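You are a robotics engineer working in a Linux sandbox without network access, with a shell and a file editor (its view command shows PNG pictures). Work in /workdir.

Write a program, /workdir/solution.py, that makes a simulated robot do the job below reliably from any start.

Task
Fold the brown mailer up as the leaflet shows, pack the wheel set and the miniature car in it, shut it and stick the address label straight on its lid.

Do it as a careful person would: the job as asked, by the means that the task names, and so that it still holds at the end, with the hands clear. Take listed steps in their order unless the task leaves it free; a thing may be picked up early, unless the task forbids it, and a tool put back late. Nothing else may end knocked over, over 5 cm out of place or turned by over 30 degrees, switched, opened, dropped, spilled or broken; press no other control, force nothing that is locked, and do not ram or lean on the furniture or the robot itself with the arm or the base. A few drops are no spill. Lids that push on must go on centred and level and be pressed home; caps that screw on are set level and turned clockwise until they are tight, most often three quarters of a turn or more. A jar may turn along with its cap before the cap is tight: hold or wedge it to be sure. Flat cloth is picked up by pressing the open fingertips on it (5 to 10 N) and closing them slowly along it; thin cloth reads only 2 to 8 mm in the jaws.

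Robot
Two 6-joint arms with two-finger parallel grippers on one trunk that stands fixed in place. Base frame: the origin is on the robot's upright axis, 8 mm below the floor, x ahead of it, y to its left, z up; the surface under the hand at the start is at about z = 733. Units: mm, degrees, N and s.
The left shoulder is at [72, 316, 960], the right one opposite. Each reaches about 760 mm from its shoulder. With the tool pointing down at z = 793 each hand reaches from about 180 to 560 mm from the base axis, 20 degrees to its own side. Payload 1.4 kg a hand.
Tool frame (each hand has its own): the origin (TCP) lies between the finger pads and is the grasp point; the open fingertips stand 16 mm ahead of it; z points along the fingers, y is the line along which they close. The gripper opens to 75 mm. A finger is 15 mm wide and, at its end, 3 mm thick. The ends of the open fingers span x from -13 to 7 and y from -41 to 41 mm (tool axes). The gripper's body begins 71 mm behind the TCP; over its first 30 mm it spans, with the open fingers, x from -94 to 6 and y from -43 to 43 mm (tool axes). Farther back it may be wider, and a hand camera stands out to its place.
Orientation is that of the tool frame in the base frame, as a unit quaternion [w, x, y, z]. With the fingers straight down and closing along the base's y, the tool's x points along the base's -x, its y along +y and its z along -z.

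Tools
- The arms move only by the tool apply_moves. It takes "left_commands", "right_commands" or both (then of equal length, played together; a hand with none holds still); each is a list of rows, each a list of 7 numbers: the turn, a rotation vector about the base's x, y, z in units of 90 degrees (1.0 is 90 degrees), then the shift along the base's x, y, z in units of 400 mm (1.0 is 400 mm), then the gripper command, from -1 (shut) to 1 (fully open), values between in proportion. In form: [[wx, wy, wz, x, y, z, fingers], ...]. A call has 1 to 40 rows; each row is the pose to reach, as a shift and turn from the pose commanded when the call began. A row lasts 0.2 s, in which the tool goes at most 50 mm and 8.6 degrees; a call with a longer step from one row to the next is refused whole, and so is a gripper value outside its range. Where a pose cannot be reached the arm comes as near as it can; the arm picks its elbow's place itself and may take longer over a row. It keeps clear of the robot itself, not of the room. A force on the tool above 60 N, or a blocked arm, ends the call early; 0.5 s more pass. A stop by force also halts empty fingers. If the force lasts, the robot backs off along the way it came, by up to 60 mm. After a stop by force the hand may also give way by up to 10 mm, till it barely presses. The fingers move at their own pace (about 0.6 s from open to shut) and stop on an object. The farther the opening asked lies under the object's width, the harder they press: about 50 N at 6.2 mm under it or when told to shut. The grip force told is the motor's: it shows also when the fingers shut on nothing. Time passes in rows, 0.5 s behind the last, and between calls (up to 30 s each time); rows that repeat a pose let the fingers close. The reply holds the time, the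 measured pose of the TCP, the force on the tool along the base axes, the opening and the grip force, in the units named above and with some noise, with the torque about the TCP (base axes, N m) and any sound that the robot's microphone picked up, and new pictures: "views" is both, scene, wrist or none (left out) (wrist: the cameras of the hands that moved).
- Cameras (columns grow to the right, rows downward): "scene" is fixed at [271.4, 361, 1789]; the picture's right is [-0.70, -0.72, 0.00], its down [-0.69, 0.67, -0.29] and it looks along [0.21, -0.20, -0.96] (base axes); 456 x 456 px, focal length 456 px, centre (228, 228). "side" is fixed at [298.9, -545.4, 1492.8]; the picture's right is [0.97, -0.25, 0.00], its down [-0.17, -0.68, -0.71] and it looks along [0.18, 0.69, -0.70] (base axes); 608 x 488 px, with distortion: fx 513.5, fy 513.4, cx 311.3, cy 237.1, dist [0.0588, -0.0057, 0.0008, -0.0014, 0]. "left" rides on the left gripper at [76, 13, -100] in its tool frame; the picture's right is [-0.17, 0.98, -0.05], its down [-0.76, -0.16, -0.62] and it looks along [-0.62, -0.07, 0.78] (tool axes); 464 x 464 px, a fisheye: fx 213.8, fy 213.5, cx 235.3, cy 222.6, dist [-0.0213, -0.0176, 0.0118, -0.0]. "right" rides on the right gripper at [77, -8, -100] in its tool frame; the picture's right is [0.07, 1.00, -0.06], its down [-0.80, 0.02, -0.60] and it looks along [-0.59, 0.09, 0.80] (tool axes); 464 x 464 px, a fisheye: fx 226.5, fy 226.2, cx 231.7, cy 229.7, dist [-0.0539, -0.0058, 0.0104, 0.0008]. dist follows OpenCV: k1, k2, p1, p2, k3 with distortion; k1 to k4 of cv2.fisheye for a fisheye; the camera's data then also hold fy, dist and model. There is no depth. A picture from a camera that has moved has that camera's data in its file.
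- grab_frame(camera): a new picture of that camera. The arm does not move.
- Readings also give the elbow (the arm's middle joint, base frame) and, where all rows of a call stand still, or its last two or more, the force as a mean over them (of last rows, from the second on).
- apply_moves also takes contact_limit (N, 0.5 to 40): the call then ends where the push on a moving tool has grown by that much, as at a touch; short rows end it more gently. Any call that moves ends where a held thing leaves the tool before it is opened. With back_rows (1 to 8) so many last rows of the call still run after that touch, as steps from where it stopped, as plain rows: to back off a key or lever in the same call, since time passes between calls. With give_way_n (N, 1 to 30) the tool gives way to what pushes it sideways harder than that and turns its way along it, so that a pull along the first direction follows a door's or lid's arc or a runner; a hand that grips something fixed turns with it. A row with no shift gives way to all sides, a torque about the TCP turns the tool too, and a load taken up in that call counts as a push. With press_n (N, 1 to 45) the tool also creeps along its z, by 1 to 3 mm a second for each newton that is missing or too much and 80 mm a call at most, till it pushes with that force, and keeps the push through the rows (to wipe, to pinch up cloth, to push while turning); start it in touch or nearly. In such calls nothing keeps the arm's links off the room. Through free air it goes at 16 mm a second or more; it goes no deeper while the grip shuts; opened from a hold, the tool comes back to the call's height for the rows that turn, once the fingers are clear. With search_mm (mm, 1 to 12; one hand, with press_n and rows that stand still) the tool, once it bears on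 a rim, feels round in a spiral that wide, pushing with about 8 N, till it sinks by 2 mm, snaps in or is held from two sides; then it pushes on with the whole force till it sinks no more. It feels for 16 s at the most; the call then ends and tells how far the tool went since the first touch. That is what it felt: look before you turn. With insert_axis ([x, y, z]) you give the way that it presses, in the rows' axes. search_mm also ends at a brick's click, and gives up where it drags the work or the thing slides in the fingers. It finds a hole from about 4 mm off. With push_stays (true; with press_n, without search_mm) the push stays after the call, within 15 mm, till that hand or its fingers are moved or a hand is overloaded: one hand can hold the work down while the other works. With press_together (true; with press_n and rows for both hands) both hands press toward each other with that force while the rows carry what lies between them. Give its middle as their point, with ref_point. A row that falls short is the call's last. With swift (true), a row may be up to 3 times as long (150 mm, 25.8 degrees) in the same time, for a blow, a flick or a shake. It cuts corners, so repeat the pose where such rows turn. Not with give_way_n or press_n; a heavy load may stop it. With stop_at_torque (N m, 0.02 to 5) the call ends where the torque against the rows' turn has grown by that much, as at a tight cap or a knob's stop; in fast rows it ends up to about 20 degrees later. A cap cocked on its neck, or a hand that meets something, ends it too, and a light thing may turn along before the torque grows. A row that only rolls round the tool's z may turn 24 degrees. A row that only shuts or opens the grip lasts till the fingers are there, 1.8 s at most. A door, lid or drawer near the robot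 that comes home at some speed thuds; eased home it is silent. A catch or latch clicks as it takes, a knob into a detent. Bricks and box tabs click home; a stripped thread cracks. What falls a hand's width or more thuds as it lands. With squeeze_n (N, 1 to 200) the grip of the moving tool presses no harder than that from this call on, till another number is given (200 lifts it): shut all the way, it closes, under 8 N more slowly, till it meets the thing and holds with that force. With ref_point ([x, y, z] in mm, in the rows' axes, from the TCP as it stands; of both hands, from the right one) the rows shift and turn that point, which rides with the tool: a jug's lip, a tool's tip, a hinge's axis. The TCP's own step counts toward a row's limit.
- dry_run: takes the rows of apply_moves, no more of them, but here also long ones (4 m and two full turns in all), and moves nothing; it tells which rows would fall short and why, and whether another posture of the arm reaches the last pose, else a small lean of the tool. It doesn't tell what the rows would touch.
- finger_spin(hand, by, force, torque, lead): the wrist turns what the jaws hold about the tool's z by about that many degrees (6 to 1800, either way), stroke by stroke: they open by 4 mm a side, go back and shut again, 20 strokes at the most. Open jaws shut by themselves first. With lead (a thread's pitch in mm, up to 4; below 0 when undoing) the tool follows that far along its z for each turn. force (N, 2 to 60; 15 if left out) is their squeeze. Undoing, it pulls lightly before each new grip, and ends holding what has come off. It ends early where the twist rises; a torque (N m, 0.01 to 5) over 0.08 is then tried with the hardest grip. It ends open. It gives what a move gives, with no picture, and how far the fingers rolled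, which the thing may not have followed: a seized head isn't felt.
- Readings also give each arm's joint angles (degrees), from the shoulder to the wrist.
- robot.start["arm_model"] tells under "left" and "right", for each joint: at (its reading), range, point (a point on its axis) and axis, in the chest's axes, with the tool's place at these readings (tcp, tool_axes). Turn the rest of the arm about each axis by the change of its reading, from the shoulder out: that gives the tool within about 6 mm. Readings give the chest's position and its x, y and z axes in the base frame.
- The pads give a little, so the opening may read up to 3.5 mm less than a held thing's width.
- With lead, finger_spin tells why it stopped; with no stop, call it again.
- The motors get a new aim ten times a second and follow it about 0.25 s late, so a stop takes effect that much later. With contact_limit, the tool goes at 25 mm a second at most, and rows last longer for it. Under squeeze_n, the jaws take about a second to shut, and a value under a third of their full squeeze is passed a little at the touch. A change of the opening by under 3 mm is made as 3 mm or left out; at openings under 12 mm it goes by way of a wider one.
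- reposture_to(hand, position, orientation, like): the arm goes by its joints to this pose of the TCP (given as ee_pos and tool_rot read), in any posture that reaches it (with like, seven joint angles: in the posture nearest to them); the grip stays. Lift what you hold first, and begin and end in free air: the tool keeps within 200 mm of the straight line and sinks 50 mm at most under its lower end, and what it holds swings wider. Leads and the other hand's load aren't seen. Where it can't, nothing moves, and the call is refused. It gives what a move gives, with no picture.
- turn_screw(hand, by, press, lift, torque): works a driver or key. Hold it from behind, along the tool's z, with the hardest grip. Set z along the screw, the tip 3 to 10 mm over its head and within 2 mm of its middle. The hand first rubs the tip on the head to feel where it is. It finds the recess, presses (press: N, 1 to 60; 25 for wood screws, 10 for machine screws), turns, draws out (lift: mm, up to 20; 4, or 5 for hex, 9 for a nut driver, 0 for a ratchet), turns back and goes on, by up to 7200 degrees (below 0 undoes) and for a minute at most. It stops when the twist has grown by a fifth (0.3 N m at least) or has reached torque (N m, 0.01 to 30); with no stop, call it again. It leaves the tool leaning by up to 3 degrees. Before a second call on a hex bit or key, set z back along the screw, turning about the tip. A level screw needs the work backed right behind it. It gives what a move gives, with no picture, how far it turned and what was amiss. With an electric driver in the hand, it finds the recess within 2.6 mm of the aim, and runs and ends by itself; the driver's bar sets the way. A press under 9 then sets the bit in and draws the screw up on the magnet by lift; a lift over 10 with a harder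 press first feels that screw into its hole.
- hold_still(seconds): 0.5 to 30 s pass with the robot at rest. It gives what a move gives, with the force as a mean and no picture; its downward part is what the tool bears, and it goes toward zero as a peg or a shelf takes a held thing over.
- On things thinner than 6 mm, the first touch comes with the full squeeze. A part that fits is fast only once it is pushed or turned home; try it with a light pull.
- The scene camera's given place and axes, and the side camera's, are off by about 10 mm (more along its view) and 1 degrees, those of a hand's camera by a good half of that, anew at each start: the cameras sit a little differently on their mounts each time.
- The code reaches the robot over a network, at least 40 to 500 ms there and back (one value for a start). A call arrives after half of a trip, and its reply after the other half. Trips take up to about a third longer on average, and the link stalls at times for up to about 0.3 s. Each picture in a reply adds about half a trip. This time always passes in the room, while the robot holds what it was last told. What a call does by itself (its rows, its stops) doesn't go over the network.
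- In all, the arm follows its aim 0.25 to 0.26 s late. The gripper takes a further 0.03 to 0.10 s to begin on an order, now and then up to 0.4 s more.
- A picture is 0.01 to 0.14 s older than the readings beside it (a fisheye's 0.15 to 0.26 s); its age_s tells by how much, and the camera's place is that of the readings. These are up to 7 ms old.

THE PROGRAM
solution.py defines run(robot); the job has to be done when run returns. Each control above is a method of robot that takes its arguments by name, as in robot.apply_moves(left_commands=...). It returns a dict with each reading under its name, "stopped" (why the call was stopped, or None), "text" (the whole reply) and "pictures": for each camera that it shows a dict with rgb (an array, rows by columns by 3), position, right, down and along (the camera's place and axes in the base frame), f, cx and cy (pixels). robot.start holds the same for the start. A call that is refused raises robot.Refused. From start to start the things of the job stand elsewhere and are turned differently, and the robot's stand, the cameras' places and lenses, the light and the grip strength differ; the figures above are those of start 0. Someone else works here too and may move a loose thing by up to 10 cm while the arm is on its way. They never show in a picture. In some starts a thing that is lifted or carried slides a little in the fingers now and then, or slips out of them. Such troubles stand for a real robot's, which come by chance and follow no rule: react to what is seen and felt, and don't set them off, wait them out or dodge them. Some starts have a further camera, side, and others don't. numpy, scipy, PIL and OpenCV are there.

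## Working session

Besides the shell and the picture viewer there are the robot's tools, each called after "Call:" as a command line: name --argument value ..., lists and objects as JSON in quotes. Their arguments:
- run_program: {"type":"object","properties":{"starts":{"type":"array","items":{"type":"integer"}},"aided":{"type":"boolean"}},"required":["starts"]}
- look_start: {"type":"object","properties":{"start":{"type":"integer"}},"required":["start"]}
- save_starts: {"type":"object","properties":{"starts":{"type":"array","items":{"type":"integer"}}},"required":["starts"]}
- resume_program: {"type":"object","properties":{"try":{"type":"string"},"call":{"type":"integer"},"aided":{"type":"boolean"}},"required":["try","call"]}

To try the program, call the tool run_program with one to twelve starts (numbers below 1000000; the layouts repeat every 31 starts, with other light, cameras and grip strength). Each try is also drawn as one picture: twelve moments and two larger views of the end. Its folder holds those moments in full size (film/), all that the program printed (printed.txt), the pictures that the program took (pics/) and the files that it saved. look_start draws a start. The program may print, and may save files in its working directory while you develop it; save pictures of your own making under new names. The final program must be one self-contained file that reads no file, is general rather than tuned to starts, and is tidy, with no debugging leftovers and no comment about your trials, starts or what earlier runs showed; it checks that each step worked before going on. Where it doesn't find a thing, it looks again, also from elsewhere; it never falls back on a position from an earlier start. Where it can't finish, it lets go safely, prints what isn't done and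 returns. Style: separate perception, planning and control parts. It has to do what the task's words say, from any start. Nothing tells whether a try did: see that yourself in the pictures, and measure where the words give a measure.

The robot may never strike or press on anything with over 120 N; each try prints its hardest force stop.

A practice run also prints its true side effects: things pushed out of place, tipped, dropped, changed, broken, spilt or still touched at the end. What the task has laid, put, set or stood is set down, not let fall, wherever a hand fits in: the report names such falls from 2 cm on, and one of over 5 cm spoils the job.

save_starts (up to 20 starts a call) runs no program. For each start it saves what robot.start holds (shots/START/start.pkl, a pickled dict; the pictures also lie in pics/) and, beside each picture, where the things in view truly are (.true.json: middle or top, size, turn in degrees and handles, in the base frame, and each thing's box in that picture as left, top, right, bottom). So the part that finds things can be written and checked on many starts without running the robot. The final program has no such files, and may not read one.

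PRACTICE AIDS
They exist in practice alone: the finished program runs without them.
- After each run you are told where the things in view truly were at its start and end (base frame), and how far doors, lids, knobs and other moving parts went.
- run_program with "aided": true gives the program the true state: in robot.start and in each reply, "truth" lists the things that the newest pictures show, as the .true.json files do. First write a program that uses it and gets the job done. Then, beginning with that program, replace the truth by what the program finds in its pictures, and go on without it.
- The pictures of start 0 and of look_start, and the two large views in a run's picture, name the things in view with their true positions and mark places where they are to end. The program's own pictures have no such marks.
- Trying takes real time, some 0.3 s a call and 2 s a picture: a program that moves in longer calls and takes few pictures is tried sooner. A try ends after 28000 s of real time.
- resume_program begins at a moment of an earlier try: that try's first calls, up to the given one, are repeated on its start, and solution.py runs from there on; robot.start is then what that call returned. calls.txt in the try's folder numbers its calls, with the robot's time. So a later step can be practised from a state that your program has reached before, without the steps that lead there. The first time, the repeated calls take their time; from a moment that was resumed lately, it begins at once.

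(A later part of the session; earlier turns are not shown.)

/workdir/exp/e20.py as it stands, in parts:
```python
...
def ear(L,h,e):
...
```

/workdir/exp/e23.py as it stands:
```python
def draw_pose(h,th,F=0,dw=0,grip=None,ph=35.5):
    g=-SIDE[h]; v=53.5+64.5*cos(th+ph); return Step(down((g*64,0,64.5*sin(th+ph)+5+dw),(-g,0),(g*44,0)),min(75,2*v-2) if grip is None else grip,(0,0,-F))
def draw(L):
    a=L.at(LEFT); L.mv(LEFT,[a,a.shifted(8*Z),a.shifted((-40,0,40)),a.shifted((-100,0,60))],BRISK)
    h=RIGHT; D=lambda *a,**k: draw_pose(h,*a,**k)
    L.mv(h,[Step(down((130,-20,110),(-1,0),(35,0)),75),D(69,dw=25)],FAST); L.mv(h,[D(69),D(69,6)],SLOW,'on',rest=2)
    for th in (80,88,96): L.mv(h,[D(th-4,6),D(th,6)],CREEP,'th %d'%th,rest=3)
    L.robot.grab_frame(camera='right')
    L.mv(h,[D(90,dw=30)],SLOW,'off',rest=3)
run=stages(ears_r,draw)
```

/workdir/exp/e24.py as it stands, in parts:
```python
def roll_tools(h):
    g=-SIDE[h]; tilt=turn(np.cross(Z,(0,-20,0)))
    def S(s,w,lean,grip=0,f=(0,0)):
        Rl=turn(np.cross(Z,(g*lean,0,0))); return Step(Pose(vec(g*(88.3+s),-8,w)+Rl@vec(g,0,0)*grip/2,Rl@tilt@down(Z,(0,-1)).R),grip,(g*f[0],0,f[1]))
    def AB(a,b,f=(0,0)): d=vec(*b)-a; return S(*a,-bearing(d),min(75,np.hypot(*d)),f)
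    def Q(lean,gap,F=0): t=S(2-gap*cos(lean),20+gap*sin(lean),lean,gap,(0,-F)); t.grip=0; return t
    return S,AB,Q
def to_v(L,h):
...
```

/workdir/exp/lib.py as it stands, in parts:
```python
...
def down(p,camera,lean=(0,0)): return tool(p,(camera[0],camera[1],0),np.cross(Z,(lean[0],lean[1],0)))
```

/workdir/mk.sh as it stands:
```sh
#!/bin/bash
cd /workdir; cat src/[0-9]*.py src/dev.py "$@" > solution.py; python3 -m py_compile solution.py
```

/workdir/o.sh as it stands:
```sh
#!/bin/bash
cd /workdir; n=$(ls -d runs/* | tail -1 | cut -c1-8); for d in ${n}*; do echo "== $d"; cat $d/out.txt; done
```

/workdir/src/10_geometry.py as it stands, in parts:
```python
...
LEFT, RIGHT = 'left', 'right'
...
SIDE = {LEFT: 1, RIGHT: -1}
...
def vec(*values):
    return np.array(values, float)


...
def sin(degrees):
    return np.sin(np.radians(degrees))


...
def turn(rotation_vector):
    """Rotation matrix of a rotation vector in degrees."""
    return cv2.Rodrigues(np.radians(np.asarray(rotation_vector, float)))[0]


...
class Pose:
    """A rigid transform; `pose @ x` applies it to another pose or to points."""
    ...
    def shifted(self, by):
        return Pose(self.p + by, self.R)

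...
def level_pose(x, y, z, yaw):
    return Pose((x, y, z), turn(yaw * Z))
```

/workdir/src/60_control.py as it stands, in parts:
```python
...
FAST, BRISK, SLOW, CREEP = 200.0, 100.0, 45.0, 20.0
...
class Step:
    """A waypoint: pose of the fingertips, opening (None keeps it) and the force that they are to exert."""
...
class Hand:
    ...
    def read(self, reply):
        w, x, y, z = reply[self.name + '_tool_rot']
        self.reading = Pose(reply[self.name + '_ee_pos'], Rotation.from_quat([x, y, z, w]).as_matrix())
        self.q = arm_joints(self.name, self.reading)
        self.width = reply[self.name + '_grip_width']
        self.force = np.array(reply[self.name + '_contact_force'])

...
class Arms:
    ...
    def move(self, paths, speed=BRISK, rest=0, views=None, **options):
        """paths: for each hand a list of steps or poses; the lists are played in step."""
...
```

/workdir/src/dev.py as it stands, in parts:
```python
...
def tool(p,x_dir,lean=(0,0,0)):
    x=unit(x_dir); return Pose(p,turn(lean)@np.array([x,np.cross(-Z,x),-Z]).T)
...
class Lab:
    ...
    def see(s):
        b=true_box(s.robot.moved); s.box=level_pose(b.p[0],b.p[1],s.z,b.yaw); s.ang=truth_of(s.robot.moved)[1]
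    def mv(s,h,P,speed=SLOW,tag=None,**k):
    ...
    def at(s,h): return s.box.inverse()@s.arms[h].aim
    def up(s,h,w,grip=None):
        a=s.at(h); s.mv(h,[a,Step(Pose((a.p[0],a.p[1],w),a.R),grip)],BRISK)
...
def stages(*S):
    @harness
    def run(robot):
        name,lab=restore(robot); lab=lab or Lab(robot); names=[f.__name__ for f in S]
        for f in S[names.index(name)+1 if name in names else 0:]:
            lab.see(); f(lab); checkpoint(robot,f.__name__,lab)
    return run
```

```bash
cd /workdir
python3 - <<'E'
import re
def grab(f,name):
    s=open('/workdir/exp/'+f).read(); m=re.search(r'^def %s\(.*?(?=^def |^run=|\Z)'%name,s,re.S|re.M); return m.group(0)
open('/workdir/exp/lib2.py','w').write(grab('e20.py','ear')+grab('e23.py','draw_pose')+grab('e24.py','roll_tools')+grab('e24.py','to_v')+'''
def top_lift(L,h,top=42,F=30,sq=9):
    g=-SIDE[h]; e=vec(g,0,0); side=np.cross(Z,(0,-22,0))
    def T(roll,grip,f=(0,0),du=0,w=0):
        Rr=turn(np.cross(e,Z)*(roll-2.3)); Rm=Rr@tool(Z,(0,-1,0),side).R
        return Step(Pose(vec(0,0,1.5+w+7*abs(Rm[2,0]))+(145+du)*e+Rr@e*37.5,Rm),grip,(g*f[0],0,f[1]))
    L.mv(h,[T(-4,75,du=7,w=40)],FAST); L.mv(h,[T(-4,75,du=7,w=5),T(-4,75,(0,-2),du=7,w=5)],SLOW,'down',rest=1)
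    L.mv(h,[T(-4,75,(-3,-1.5),w=5)],CREEP,'edge',rest=1)
    L.mv(h,[T(0,75,(-3,-3)),T(2,75,(-3,-F))],SLOW,'press',rest=1); L.arms[h].step.grip=0
    L.mv(h,[T(r,0,(0,-F)) for r in np.linspace(3,top,6)],SLOW,'rolled',squeeze_n=sq)
    L.mv(h,[T(r,0,(0,-F)) for r in np.linspace(top,top*.35,4)[1:]],SLOW); t=L.at(h); L.arms[h].step.grip=L.arms[h].width
    L.mv(h,[Step(t,75,-10*Z),Step(t.shifted(e*3),75,-5*Z)],SLOW,rest=2,squeeze_n=200); L.mv(h,[t.shifted(e*3+5*Z),t.shifted(e*10+15*Z),t.shifted(e*10+45*Z)],BRISK,'off')
def finish(L,h):
    S,AB,Q=roll_tools(h)
    L.mv(h,[AB((-28,38),(3,18),(2,-2))],SLOW,'V2')
    L.arms[h].step.grip=0
    for lean in (30,15,0): L.mv(h,[Q(l,9.7+48*max(0,sin(l))) for l in (lean+7,lean)],SLOW,'lean %d'%lean,rest=1,squeeze_n=15)
    L.mv(h,[Q(0,9.7,5)],SLOW,'shut',rest=8,squeeze_n=200)
    L.mv(h,[S(-23.3,20,0,40)],SLOW,'open',rest=5)
''')
E
cat > exp/e29.py <<'E'
def palm2(L): pass
def shift(L):
    L.up(RIGHT,90); L.mv(RIGHT,[down((190,-30,110),(0,-1),(10,-20))],FAST)
    h=LEFT; t=down((-85,-5,35),(0,-1),(0,-25)); L.mv(h,[Step(t,30),Step(t,0)],BRISK,rest=3,squeeze_n=25)
    b0=L.box; goal=level_pose(420,70,L.z,-90); L.arms.move({h:[goal@t]},BRISK,rest=1); L.see(); L.mv(h,[Step(t,0,-12*Z)],SLOW,'held'); L.see()
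def lift_r(L): top_lift(L,RIGHT)
def ears_r(L): ear(L,RIGHT,1); ear(L,RIGHT,-1)
def v_r(L): L.mv(RIGHT,[down((200,-20,100),(0,-1),(30,-20))],FAST); to_v(L,RIGHT)
def finish_r(L): finish(L,RIGHT)
run=stages(palm2,shift,lift_r,ears_r,v_r,finish_r)
E
./mk.sh exp/lib.py exp/lib2.py exp/e29.py
```

```text
(no output)
```

Call:
resume_program --try "046_start8" --call 122 --aided true

```text
start 8: the program ran to its end; ended at 398 s after 37 calls; force stops 2, the hardest at 63 N; side effects: swap box is still touched; swap box left side is still touched; swap box left inner is still touched; swap box right dust is still touched; picture: runs/049_start8/film.png
truly, at the start (base frame, mm): brown mailer middle [442.0, -12.0, 719.0], turned -100.0 degrees; wheel set middle [705.0, 207.0, 727.0], turned -59.0 degrees; brown mailer inside top [446.0, -13.0, 721.0], turned -100.0 degrees; miniature car middle [430.0, 376.0, 728.0], turned 141.0 degrees; address label middle [439.0, -373.0, 793.0], turned -86.0 degrees; brown mailer left front ear middle [378.0, 109.0, 719.0], turned to -0.0 degrees (shut 90.0, open 0.0); brown mailer right front ear middle [341.0, -105.0, 719.0], turned to -0.0 degrees (shut 90.0, open 0.0); brown mailer left inner wall middle [474.0, 174.0, 719.0], turned to 0.0 degrees (shut 90.0, open 0.0); brown mailer left wall top middle [469.0, 140.0, 719.0], turned to 0.0 degrees (shut 90.0, open 0.0); brown mailer left outer wall middle [463.0, 106.0, 719.0], turned to -0.0 degrees (shut 90.0, open 0.0); brown mailer right wall top middle [416.0, -165.0, 719.0], turned to 0.0 degrees (shut 90.0, open 0.0); brown mailer right outer wall middle [422.0, -131.0, 719.0], turned to -0.0 degrees (shut 90.0, open 0.0); brown mailer right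 inner wall middle [410.0, -199.0, 719.0], turned to 0.0 degrees (shut 90.0, open 0.0); brown mailer front wall middle [359.0, 2.0, 719.0], turned to 0.0 degrees (shut 90.0, open 0.0); brown mailer right back ear middle [506.0, -134.0, 719.0], turned to 0.0 degrees (shut 90.0, open 0.0); brown mailer left back ear middle [543.0, 80.0, 719.0], turned to 0.0 degrees (shut 90.0, open 0.0)
truly, at the end (base frame, mm): brown mailer middle [420.0, 75.0, 720.0], turned -90.0 degrees; wheel set middle [705.0, 207.0, 727.0], turned -59.0 degrees; brown mailer inside top [424.0, 75.0, 721.0], turned -90.0 degrees; miniature car middle [430.0, 376.0, 728.0], turned 141.0 degrees; address label middle [439.0, -373.0, 793.0], turned -86.0 degrees; brown mailer left front ear middle [391.0, 160.0, 750.0], turned to 89.9 degrees (shut 90.0, open 0.0); brown mailer left inner wall middle [421.0, 156.0, 752.0], turned to 92.5 degrees (shut 90.0, open 0.0); brown mailer left outer wall middle [421.0, 163.0, 752.0], turned to 90.4 degrees (shut 90.0, open 0.0); brown mailer right front ear middle [367.0, -34.0, 750.0], turned to 2.6 degrees (shut 90.0, open 0.0); brown mailer left wall top middle [421.0, 159.0, 783.0], turned to 88.0 degrees (shut 90.0, open 0.0); brown mailer right outer wall middle [419.0, -45.0, 720.0], turned to 0.2 degrees (shut 90.0, open 0.0); brown mailer right wall top middle [419.0, -80.0, 720.0], turned to 0.1 degrees (shut 90.0, open 0.0); brown mailer right back ear middle [462.0, -31.0, 750.0], turned to 30.4 degrees (shut 90.0, open 0.0); brown mailer front wall middle [366.0, 75.0, 751.0], turned to 89.3 degrees (shut 90.0, open 0.0); brown mailer right inner wall middle [419.0, -115.0, 720.0], turned to 0.0 degrees (shut 90.0, open 0.0); brown mailer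 left lid wing middle [479.0, 174.0, 835.0], turned to -0.9 degrees (shut 90.0, open 0.0)
truly, parts that move: brown mailer left front ear turns from 90 (shut) to 0 (open) degrees: -0 at the start, -0 to 90 on the way, 89.9 at the end; brown mailer right front ear turns from 90 (shut) to 0 (open) degrees: -0 at the start, -32.6 to 14.7 on the way, 2.6 at the end; brown mailer left inner wall turns from 90 (shut) to 0 (open) degrees: 0 at the start, 0 to 121.7 on the way, 92.5 at the end; brown mailer left wall top turns from 90 (shut) to 0 (open) degrees: 0 at the start, 0 to 91.6 on the way, 88 at the end; brown mailer left outer wall turns from 90 (shut) to 0 (open) degrees: -0 at the start, -0 to 90.4 on the way, 90.4 at the end; brown mailer right wall top turns from 90 (shut) to 0 (open) degrees: 0 at the start, 0 to 0.2 on the way, 0.1 at the end; brown mailer right outer wall turns from 90 (shut) to 0 (open) degrees: -0 at the start, -0 to 0.3 on the way, 0.2 at the end; brown mailer right inner wall turns from 90 (shut) to 0 (open) degrees: 0 at the start, 0 to 0 on the way, 0 at the end
```

```bash
cd /workdir && ./o.sh | sed 's/ l[A-Za-z]*=[89][0-9]//g'
```

```text
== runs/049_start8
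resumed palm2 046_start8 0.30
#123 ['stops so far: 2, the hardest at 63 N']
#124 ['stops so far: 2, the hardest at 63 N']
#125 ['stops so far: 2, the hardest at 63 N']
#126 ['stops so far: 2, the hardest at 63 N']
#127 ['stops so far: 2, the hardest at 63 N']
#127 held l [-85 -12  20] e[  0  -7 -15] F[  0  -3 -15] w9 box [415, 65, 720] -92 t0 B=88 F=88 rbe=-21
== checkpoint shift call 127 t=314
#128 ['stops so far: 2, the hardest at 63 N']
#129 ['stops so far: 2, the hardest at 63 N']
#129 down r [112 103 101] e[-77 103  96] F[-2  0 -5] w75 box [415, 65, 719] -92 t0 B=90 F=88 lid=5 rbe=-21
#130 ['stops so far: 2, the hardest at 63 N']
#130 edge r [107 111 102] e[-75 111  97] F[-8  1 -4] w74 box [415, 65, 721] -92 t1 B=90 F=88 rbe=-21
#131 ['stops so far: 2, the hardest at 63 N']
#131 press r [117  96  94] e[-65  96  91] F[ -4  -9 -12] w75 box [415, 65, 719] -92 t0 B=89 F=88 lid=7 rbe=-21 rW=4
#132 STOPPED stopped in row 6 (right hand): the force on the tool passed its limit at 60 N (the readings are from after the stop); the commanded pose is now the measured one
#132 ['stops so far: 3, the hardest at 63 N', 'stopped in row 6 (right hand): the force on the tool passed its limit at 60 N (the readings are from after the stop); the commanded pose is now the measured one']
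#132 rolled r [119 107  95] e[0 0 0] F[ 1 -2 -1] w60 box [413, 65, 720] -93 t0 B=88 F=88 lid=4 lW=-1 rbe=-21 rW=2
#133 STOPPED stopped in row 12 (right hand): the arm was blocked; the commanded pose is now the measured one
#133 ['the right forearm leant on something, up to 52 N', 'stops so far: 4, the hardest at 63 N', 'stopped in row 12 (right hand): the arm was blocked; the commanded pose is now the measured one']
#134 ['stops so far: 4, the hardest at 63 N']
#135 ['stops so far: 4, the hardest at 63 N']
#135 off r [172  60  84] e[ 14 -12 -11] F[ 0 -3  2] w75 box [411, 66, 720] -94 t1 B=88 F=88 lW=-1 rbe=-22 rW=47
== checkpoint lift_r call 135 t=329
#136 ['stops so far: 4, the hardest at 63 N']
#137 ['stops so far: 4, the hardest at 63 N']
#138 ['stops so far: 4, the hardest at 63 N']
#138 ear 90 r [89  2 11] e[ -5 -15  -5] F[ 1 -3  1] w0 box [411, 66, 720] -94 t0 F=88 rbe=30 rfe=-32 rW=26
#139 ['stops so far: 4, the hardest at 63 N']
#139 ear 165 r [50 35 15] e[ 0 -5 -1] F[ 0  2 -1] w0 box [413, 67, 720] -93 t0 B=88 F=88 rbe=30 rfe=-32 rW=21
#140 ['stops so far: 4, the hardest at 63 N']
#140 back r [93  1  7] e[  0 -16  -9] F[ 1 -1  1] w0 box [413, 67, 720] -93 t0 F=88 lW=-1 rbe=30 rfe=-33
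#141 ['stops so far: 4, the hardest at 63 N']
#141 off r [95  1 67] e[  1 -16  -9] F[ 1 -1  2] w0 box [413, 67, 720] -93 t0 F=88 lW=-1 rbe=30 rfe=-33 rW=21
LEAN right None 9
#142 ['stops so far: 4, the hardest at 63 N']
LEAN right None 8
#143 ['stops so far: 4, the hardest at 63 N']
LEAN right ear 90 8
#144 ['stops so far: 4, the hardest at 63 N']
#144 ear 90 r [125 -67   1] e[ 31 -50 -15] F[-12   6 -12] w0 box [413, 67, 720] -93 t0 B=88 F=88 lW=-1 rfe=-1
#145 ['stops so far: 4, the hardest at 63 N']
#145 ear 165 r [ 71 -76   4] e[ 22 -37 -12] F[-5  1 -2] w0 box [419, 78, 720] -91 t0 B=88 F=88 lW=-1 rbe=30 rfe=14
#146 ['stops so far: 4, the hardest at 63 N']
#146 back r [ 93 -36   7] e[  0 -19  -9] F[ 1 -1  1] w0 box [427, 70, 721] -90 t1 F=90 rbe=30 rfe=15
#147 ['stops so far: 4, the hardest at 63 N']
#147 off r [ 95 -36  64] e[  2 -19 -12] F[0 1 2] w0 box [422, 69, 720] -91 t1 F=90 rbe=30 rfe=11 rW=18
== checkpoint ears_r call 147 t=371
#148 ['stops so far: 4, the hardest at 63 N']
#149 ['stops so far: 4, the hardest at 63 N']
#150 ['stops so far: 4, the hardest at 63 N']
#150 under r [229 -25   1] e[ 17 -17  -3] F[ -8   5 -12] w0 box [421, 68, 720] -91 t1 B=88 F=90 rfe=11
#151 ['stops so far: 4, the hardest at 63 N']
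#151 up1 r [215 -18   5] e[ 20 -10 -19] F[-6 -1 -1] w0 box [420, 75, 720] -91 t0 B=88 F=90 rfe=11
#152 ['stops so far: 4, the hardest at 63 N']
#152 up r [100 -25  96] e[ -1 -17  -7] F[0 0 2] w0 box [420, 74, 720] -91 t0 B=88 F=90 rbe=30 rfe=11 rW=18
#153 ['stops so far: 4, the hardest at 63 N']
#153 V r [ 78 -29  19] e[  6 -21 -15] F[ 0  0 -2] w46 box [420, 75, 720] -90 t0 F=90 rbe=30 rfe=1
== checkpoint v_r call 153 t=387
#154 ['stops so far: 4, the hardest at 63 N']
#154 V2 r [ 85 -28  15] e[ 10 -20 -13] F[-2  3 -4] w37 box [420, 75, 720] -90 t0 F=90 rbe=30 rfe=2
#155 ['stops so far: 4, the hardest at 63 N']
#155 lean 30 r [ 77 -24  19] e[  1 -16 -10] F[ 0 -1  0] w14 box [420, 75, 720] -90 t0 B=88 F=90 rbe=30 rfe=3
#156 ['stops so far: 4, the hardest at 63 N']
#156 lean 15 r [ 81 -25  14] e[  1 -17  -9] F[-2  2 -1] w0 box [420, 75, 720] -90 t0 F=90 rbe=30 rfe=3
#157 ['stops so far: 4, the hardest at 63 N']
#157 lean 0 r [ 86 -23  12] e[  1 -15  -8] F[-1  1 -1] w0 box [420, 74, 720] -90 t0 F=90 rbe=30 rfe=3
#158 ['stops so far: 4, the hardest at 63 N']
#158 shut r [ 89 -27   5] e[  4 -19 -15] F[-2  0 -2] w0 box [420, 74, 720] -90 t0 F=90 rbe=30 rfe=3
#159 ['stops so far: 4, the hardest at 63 N']
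#159 open r [101 -27   6] e[ 16 -19 -14] F[-3  0  0] w40 box [420, 75, 720] -90 t0 F=89 rbe=30 rfe=3
== checkpoint finish_r call 159 t=398
```

```bash
cd /workdir && ls && wc -l src/*.py exp/lib*.py
```

```text
__pycache__
cal_off.pkl
exp
mk.sh
o.sh
old
pics
runs
shots
solution.py
src
start0
tools
v
   87 src/10_geometry.py
  104 src/20_arm.py
  125 src/60_control.py
   37 src/base0.py
   92 src/dev.py
   33 src/kin0.py
   29 exp/lib.py
   47 exp/lib2.py
  554 total
```

```bash
cd /workdir && cat src/10_geometry.py src/20_arm.py src/60_control.py
```

```text
import cv2
import numpy as np
from scipy.optimize import least_squares
from scipy.spatial.transform import Rotation

# =====================================================================================================
# Geometry
# =====================================================================================================

X, Y, Z = np.eye(3)
LEFT, RIGHT = 'left', 'right'
HANDS = (LEFT, RIGHT)
SIDE = {LEFT: 1, RIGHT: -1}
OTHER = {LEFT: RIGHT, RIGHT: LEFT}


class Failure(Exception):
    """A step that could not be done."""


def vec(*values):
    return np.array(values, float)


def unit(v):
    v = np.asarray(v, float)
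    return v / (np.linalg.norm(v, axis=-1, keepdims=True) + 1e-12)


def cos(degrees):
    return np.cos(np.radians(degrees))


def sin(degrees):
    return np.sin(np.radians(degrees))


def bearing(v):
    return np.degrees(np.arctan2(v[1], v[0]))


def wrap(degrees, period=360.0):
    return (degrees + period / 2) % period - period / 2


def turn(rotation_vector):
    """Rotation matrix of a rotation vector in degrees."""
    return cv2.Rodrigues(np.radians(np.asarray(rotation_vector, float)))[0]


def turn_vector(matrix):
    return np.degrees(Rotation.from_matrix(matrix).as_rotvec())


class Pose:
    """A rigid transform; `pose @ x` applies it to another pose or to points."""

    def __init__(self, p=(0, 0, 0), R=None):
        self.p = np.array(p, float)
        self.R = np.eye(3) if R is None else R

    def __matmul__(self, other):
        if isinstance(other, Pose):
            return Pose(self.R @ other.p + self.p, self.R @ other.R)
        return np.asarray(other, float) @ self.R.T + self.p

    def inverse(self):
        return Pose(-self.R.T @ self.p, self.R.T)

    def shifted(self, by):
        return Pose(self.p + by, self.R)

    def toward(self, other, share):
        return Pose(self.p + share * (other.p - self.p), turn(share * turn_vector(other.R @ self.R.T)) @ self.R)

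    def gap(self, other):
        """Distance and angle to another pose."""
        return np.linalg.norm(other.p - self.p), np.linalg.norm(turn_vector(other.R @ self.R.T))

    @property
    def yaw(self):
        return bearing(self.R[:, 0])


def level_pose(x, y, z, yaw):
    return Pose((x, y, z), turn(yaw * Z))


# =====================================================================================================
# Models: the arms
# =====================================================================================================

SHOULDER_OFFSET, UPPER_ARM, FOREARM, FOREARM_OFFSET, WRIST = 20.0, 264.1, 245.0, 59.9, 73.8
WRIST_TO_TCP = vec(44.0, 0, 166.5)
TCP_TO_TIP = vec(0, 0, 16.0)
JOINT_RANGE = np.array([[-148, 173], [-88, 118], [2, 175], [-88, 88], [2, 178], [-118, 118]], float)
STRETCHED_ELBOW, JOINT_RESERVE = 28.0, 4.0
OPEN = 75.0


def arm_foot(hand):
    return vec(60, 300 * SIDE[hand], 960)


def arm_chain(hand, q):
    """Pose of the TCP, and a point and the axis of each joint, at the joint angles q."""
    s = SIDE[hand]
    r1 = turn(-s * q[0] * Z)
    r2, r3, r4 = (r1 @ turn(pitch * Y) for pitch in np.cumsum(q[1:4]))
    r5 = r4 @ turn(-s * (q[4] - 90) * X)
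    r6 = r5 @ turn(-s * q[5] * Z)
    points = np.cumsum([arm_foot(hand), r1[:, 0] * SHOULDER_OFFSET, r2[:, 2] * UPPER_ARM,
                        r3 @ (-FOREARM_OFFSET, 0, FOREARM), r4[:, 2] * WRIST, np.zeros(3)], axis=0)
    axes = np.array([-s * Z, r1[:, 1], r1[:, 1], r1[:, 1], -s * r4[:, 0], -s * r5[:, 2]])
    return Pose(points[4] + r6 @ WRIST_TO_TCP, r6), points, axes


def arm_joints(hand, tcp):
    """Joint angles that give this pose of the TCP; an elbow angle under its range means too far."""
    s = SIDE[hand]
    wrist = tcp.p - tcp.R @ WRIST_TO_TCP - arm_foot(hand)
    yaw = np.arctan2(wrist[1], wrist[0])
    m = turn(-np.degrees(yaw) * Z) @ tcp.R
    pitch = np.arctan2(m[0, 2], m[2, 2]) % (2 * np.pi)
    out = np.hypot(wrist[0], wrist[1]) - SHOULDER_OFFSET - WRIST * np.sin(pitch)
    up = wrist[2] - WRIST * np.cos(pitch)
    fore = np.hypot(FOREARM, FOREARM_OFFSET)
    stretch = (out ** 2 + up ** 2 - UPPER_ARM ** 2 - fore ** 2) / (2 * UPPER_ARM * fore)
    bend = np.arccos(np.clip(stretch, -1, 1))
    shoulder = np.arctan2(out, up) - np.arctan2(fore * np.sin(bend), UPPER_ARM + fore * np.cos(bend))
    elbow = bend + np.arctan2(FOREARM_OFFSET, FOREARM) - max(stretch - 1, 0)
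    return np.degrees([-s * yaw, shoulder, elbow, pitch - shoulder - elbow,
                       np.pi / 2 + s * np.arcsin(np.clip(m[1, 2], -1, 1)), -s * np.arctan2(m[1, 0], m[1, 1])])


def gravity_torques(hand, q):
    """Rough torque of the arm's own weight at each joint, N m."""
    tcp, points, axes = arm_chain(hand, q)
    centres = np.vstack([(points[1:4] + points[2:5]) / 2, points[4] + 20 * tcp.R[:, 2], points[4] + 85 * tcp.R[:, 2]])
    weights = vec(1.3, 1.0, 0.45, 0.4, 0.55) * 9.81e-3
    carried = np.arange(1, 6)[None, :] >= np.arange(6)[:, None]
    levers = ((centres[None] - points[:, None]) * (carried * weights)[..., None]).sum(axis=1)
    return levers[:, 0] * axes[:, 1] - levers[:, 1] * axes[:, 0]


class ArmErrors:
    """How an arm and its camera truly stand, against what its motors read."""

    OFFSET, SAG, PLAY, FOOT, LEAN, EYE = (slice(a, b) for a, b in ((0, 6), (6, 12), (12, 18), (18, 21), (21, 23), (23, 29)))
    TYPICAL = np.r_[np.zeros(6), 0, 0.05, 0.05, 0.25, 0.1, 0, 0.13, 0.0, 0.0, 0.05, 0.07, 0.09, np.zeros(11)]
    SPREAD = np.r_[0.7, 0.7, 0.7, 2.5, 2.5, 2.5, 1e-3, 0.04, 0.06, 0.3, 0.4, 1e-3, np.full(6, 0.06),
                   6, 6, 6, 0.6, 0.6, 4, 4, 4, 0.35, 0.35, 0.35]

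    def __init__(self, hand, values=None):
        self.hand = hand
        self.values = self.TYPICAL.copy() if values is None else values
        lean = turn(np.r_[self.values[self.LEAN], 0])
        self.foot = Pose(arm_foot(hand) - lean @ arm_foot(hand) + self.values[self.FOOT], lean)
        self.eye = Pose(self.values[self.EYE][:3], turn(self.values[self.EYE][3:]))

    def joint_errors(self, load, heading):
        return self.values[self.OFFSET] + self.values[self.SAG] * load - self.values[self.PLAY] * heading

    def true_tcp(self, q, heading, load=None):
        """True pose of the TCP at read joint angles; heading is the way each joint last moved."""
        load = gravity_torques(self.hand, q) if load is None else load
        return self.foot @ arm_chain(self.hand, q + self.joint_errors(load, heading))[0]

    def true_joints(self, tip):
        return arm_joints(self.hand, self.foot.inverse() @ tip @ Pose(-TCP_TO_TIP))

    def joint_margins(self, tip):
        """Degrees that are left to each joint limit with the fingertips at this pose."""
        q = self.true_joints(tip) - self.values[self.OFFSET]
        return np.r_[q - JOINT_RANGE[:, 0], JOINT_RANGE[:, 1] - q, q[2] - STRETCHED_ELBOW]

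    def within_reach(self, tip):
        """The pose itself, or turned about the fingertips as little as the joint limits ask for."""
        if self.joint_margins(tip).min() >= JOINT_RESERVE:
            return tip

        def misfit(lean):
            return np.r_[lean, 8 * np.minimum(self.joint_margins(Pose(tip.p, turn(lean) @ tip.R)) - JOINT_RESERVE, 0)]

        outward = np.cross(unit((tip.p - arm_foot(self.hand)) * (1, 1, 0)), Z)
        first = next((lean for lean in range(2, 70, 4)
                      if self.true_joints(Pose(tip.p, turn(lean * outward) @ tip.R))[2] > STRETCHED_ELBOW), 0)
        leaning = Pose(tip.p, turn(least_squares(misfit, first * outward, max_nfev=15).x) @ tip.R)
        if self.joint_margins(leaning).min() < 1:
            raise Failure('the %s hand cannot reach %s' % (self.hand, tip.p.round()))
        return leaning

# =====================================================================================================
# Control
# =====================================================================================================

ROW_TIME, MAX_ROWS, ROW_LIMITS = 0.2, 40, (49.0, 8.2)
FAST, BRISK, SLOW, CREEP = 200.0, 100.0, 45.0, 20.0
JOINT_STIFFNESS = np.radians([78, 75, 78, 11, 10.5, 10])
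JOINT_GIVE = vec(0.07, 0.06, 0.06, 0.33, 0.33, 0.33)


class Step:
    """A waypoint: pose of the fingertips, opening (None keeps it) and the force that they are to exert."""

    behind = 0.0

    def __init__(self, pose, grip=None, push=(0, 0, 0), behind=0.0):
        self.pose, self.grip, self.push, self.behind = pose, grip, np.array(push, float), behind

    def toward(self, other, share):
        return Step(self.pose.toward(other.pose, share), self.grip + share * (other.grip - self.grip),
                    self.push + share * (other.push - self.push), max(self.behind, other.behind))


class Hand:
    """One arm: what it was told and what it reads. Poses are those of the point between the fingertips."""

    def __init__(self, name, reply):
        self.name = name
        self.errors = ArmErrors(name)
        self.friction = vec(0.17, 0.32, 0.35, 0.3, 0.28, 0.22) * 0.7
        self.heading, self.torque = np.zeros(6), np.zeros(6)
        self.read(reply)
        self.step = Step(self.tip, min(self.width, OPEN))
        self.take_reading_as_aim()

    def read(self, reply):
        w, x, y, z = reply[self.name + '_tool_rot']
        self.reading = Pose(reply[self.name + '_ee_pos'], Rotation.from_quat([x, y, z, w]).as_matrix())
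        self.q = arm_joints(self.name, self.reading)
        self.width = reply[self.name + '_grip_width']
        self.force = np.array(reply[self.name + '_contact_force'])

    def take_reading_as_aim(self):
        self.command = self.reading
        self.step = Step(self.tip, self.step.grip)
        self.aimed_q = self.errors.true_joints(self.aim)

    @property
    def aim(self):
        return self.step.pose

    @property
    def tip(self):
        return self.errors.true_tcp(self.q - JOINT_GIVE * self.torque, self.heading) @ Pose(TCP_TO_TIP)

    def command_for(self, step):
        """The TCP pose to ask for: each joint is led by its friction and by the torque that the push needs."""
        q = self.errors.true_joints(self.errors.within_reach(step.pose))
        self.heading, self.aimed_q = np.clip(self.heading + (q - self.aimed_q) / 0.4, -1, 1), q
        _, points, axes = arm_chain(self.name, q)
        self.torque = np.cross(axes, step.pose @ (0, 0, -step.behind) - points) @ step.push / 1000
        q = q - self.errors.joint_errors(gravity_torques(self.name, q), self.heading) + JOINT_GIVE * self.torque
        self.step = step
        self.command = arm_chain(self.name, q + self.friction * self.heading + self.torque / JOINT_STIFFNESS)[0]
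        return Step(self.command, step.grip)


class Arms:
    """Plays fingertip paths on one or both arms."""

    def __init__(self, robot):
        self.robot = robot
        self.hands = {name: Hand(name, robot.start) for name in HANDS}

    def __getitem__(self, name):
        return self.hands[name]

    def move(self, paths, speed=BRISK, rest=0, views=None, **options):
        """paths: for each hand a list of steps or poses; the lists are played in step."""
        commands = [{name: Step(self[name].command, self[name].step.grip) for name in paths}]
        for steps in self.sample(paths, speed, rest):
            last, new = commands[-1], {name: self[name].command_for(steps[name]) for name in paths}
            count = 1 + int(max(max(np.divide(last[name].pose.gap(new[name].pose), ROW_LIMITS)) for name in paths))
            commands += [{name: last[name].toward(new[name], k / count) for name in paths} for k in range(1, count + 1)]
        for first in range(1, len(commands), MAX_ROWS):
            if views and first + MAX_ROWS >= len(commands):
                options['views'] = views
            reply = self.play(commands[first - 1], commands[first:first + MAX_ROWS], options)
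            if reply['stopped']:
                break
        return reply

    def sample(self, paths, speed, rest):
        now = {name: self[name].step for name in paths}
        rows = []
        for index in range(max(map(len, paths.values()))):
            goal, count = dict(now), 1
            for name, path in paths.items():
                if index < len(path):
                    step = path[index] if isinstance(path[index], Step) else Step(path[index])
                    goal[name] = Step(step.pose, now[name].grip if step.grip is None else step.grip, step.push, step.behind)
                distance, angle = now[name].pose.gap(goal[name].pose)
                count = max(count, distance / (speed * ROW_TIME), angle / min(7.0, speed * ROW_TIME * 0.6),
                            np.linalg.norm(goal[name].push - now[name].push) / 5)
            count = int(np.ceil(count - 1e-6))
            rows += [{name: now[name].toward(goal[name], k / count) for name in paths} for k in range(1, count + 1)]
            now = goal
        return rows + rows[-1:] * rest

    def play(self, origin, commands, options):
        def row(start, step):
            return np.r_[turn_vector(step.pose.R @ start.R.T) / 90, (step.pose.p - start.p) / 400,
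                         np.clip(2 * step.grip / OPEN - 1, -1, 1)].tolist()

        rows = {name + '_commands': [row(origin[name].pose, steps[name]) for steps in commands] for name in origin}
        reply = self.robot.apply_moves(**rows, **options)
        for hand in self.hands.values():
            hand.read(reply)
        if 'out of reach' in reply['text']:
            raise Failure('a hand could not reach its place')
        if reply['stopped']:
            for name in origin:
                self[name].take_reading_as_aim()
        return reply
```

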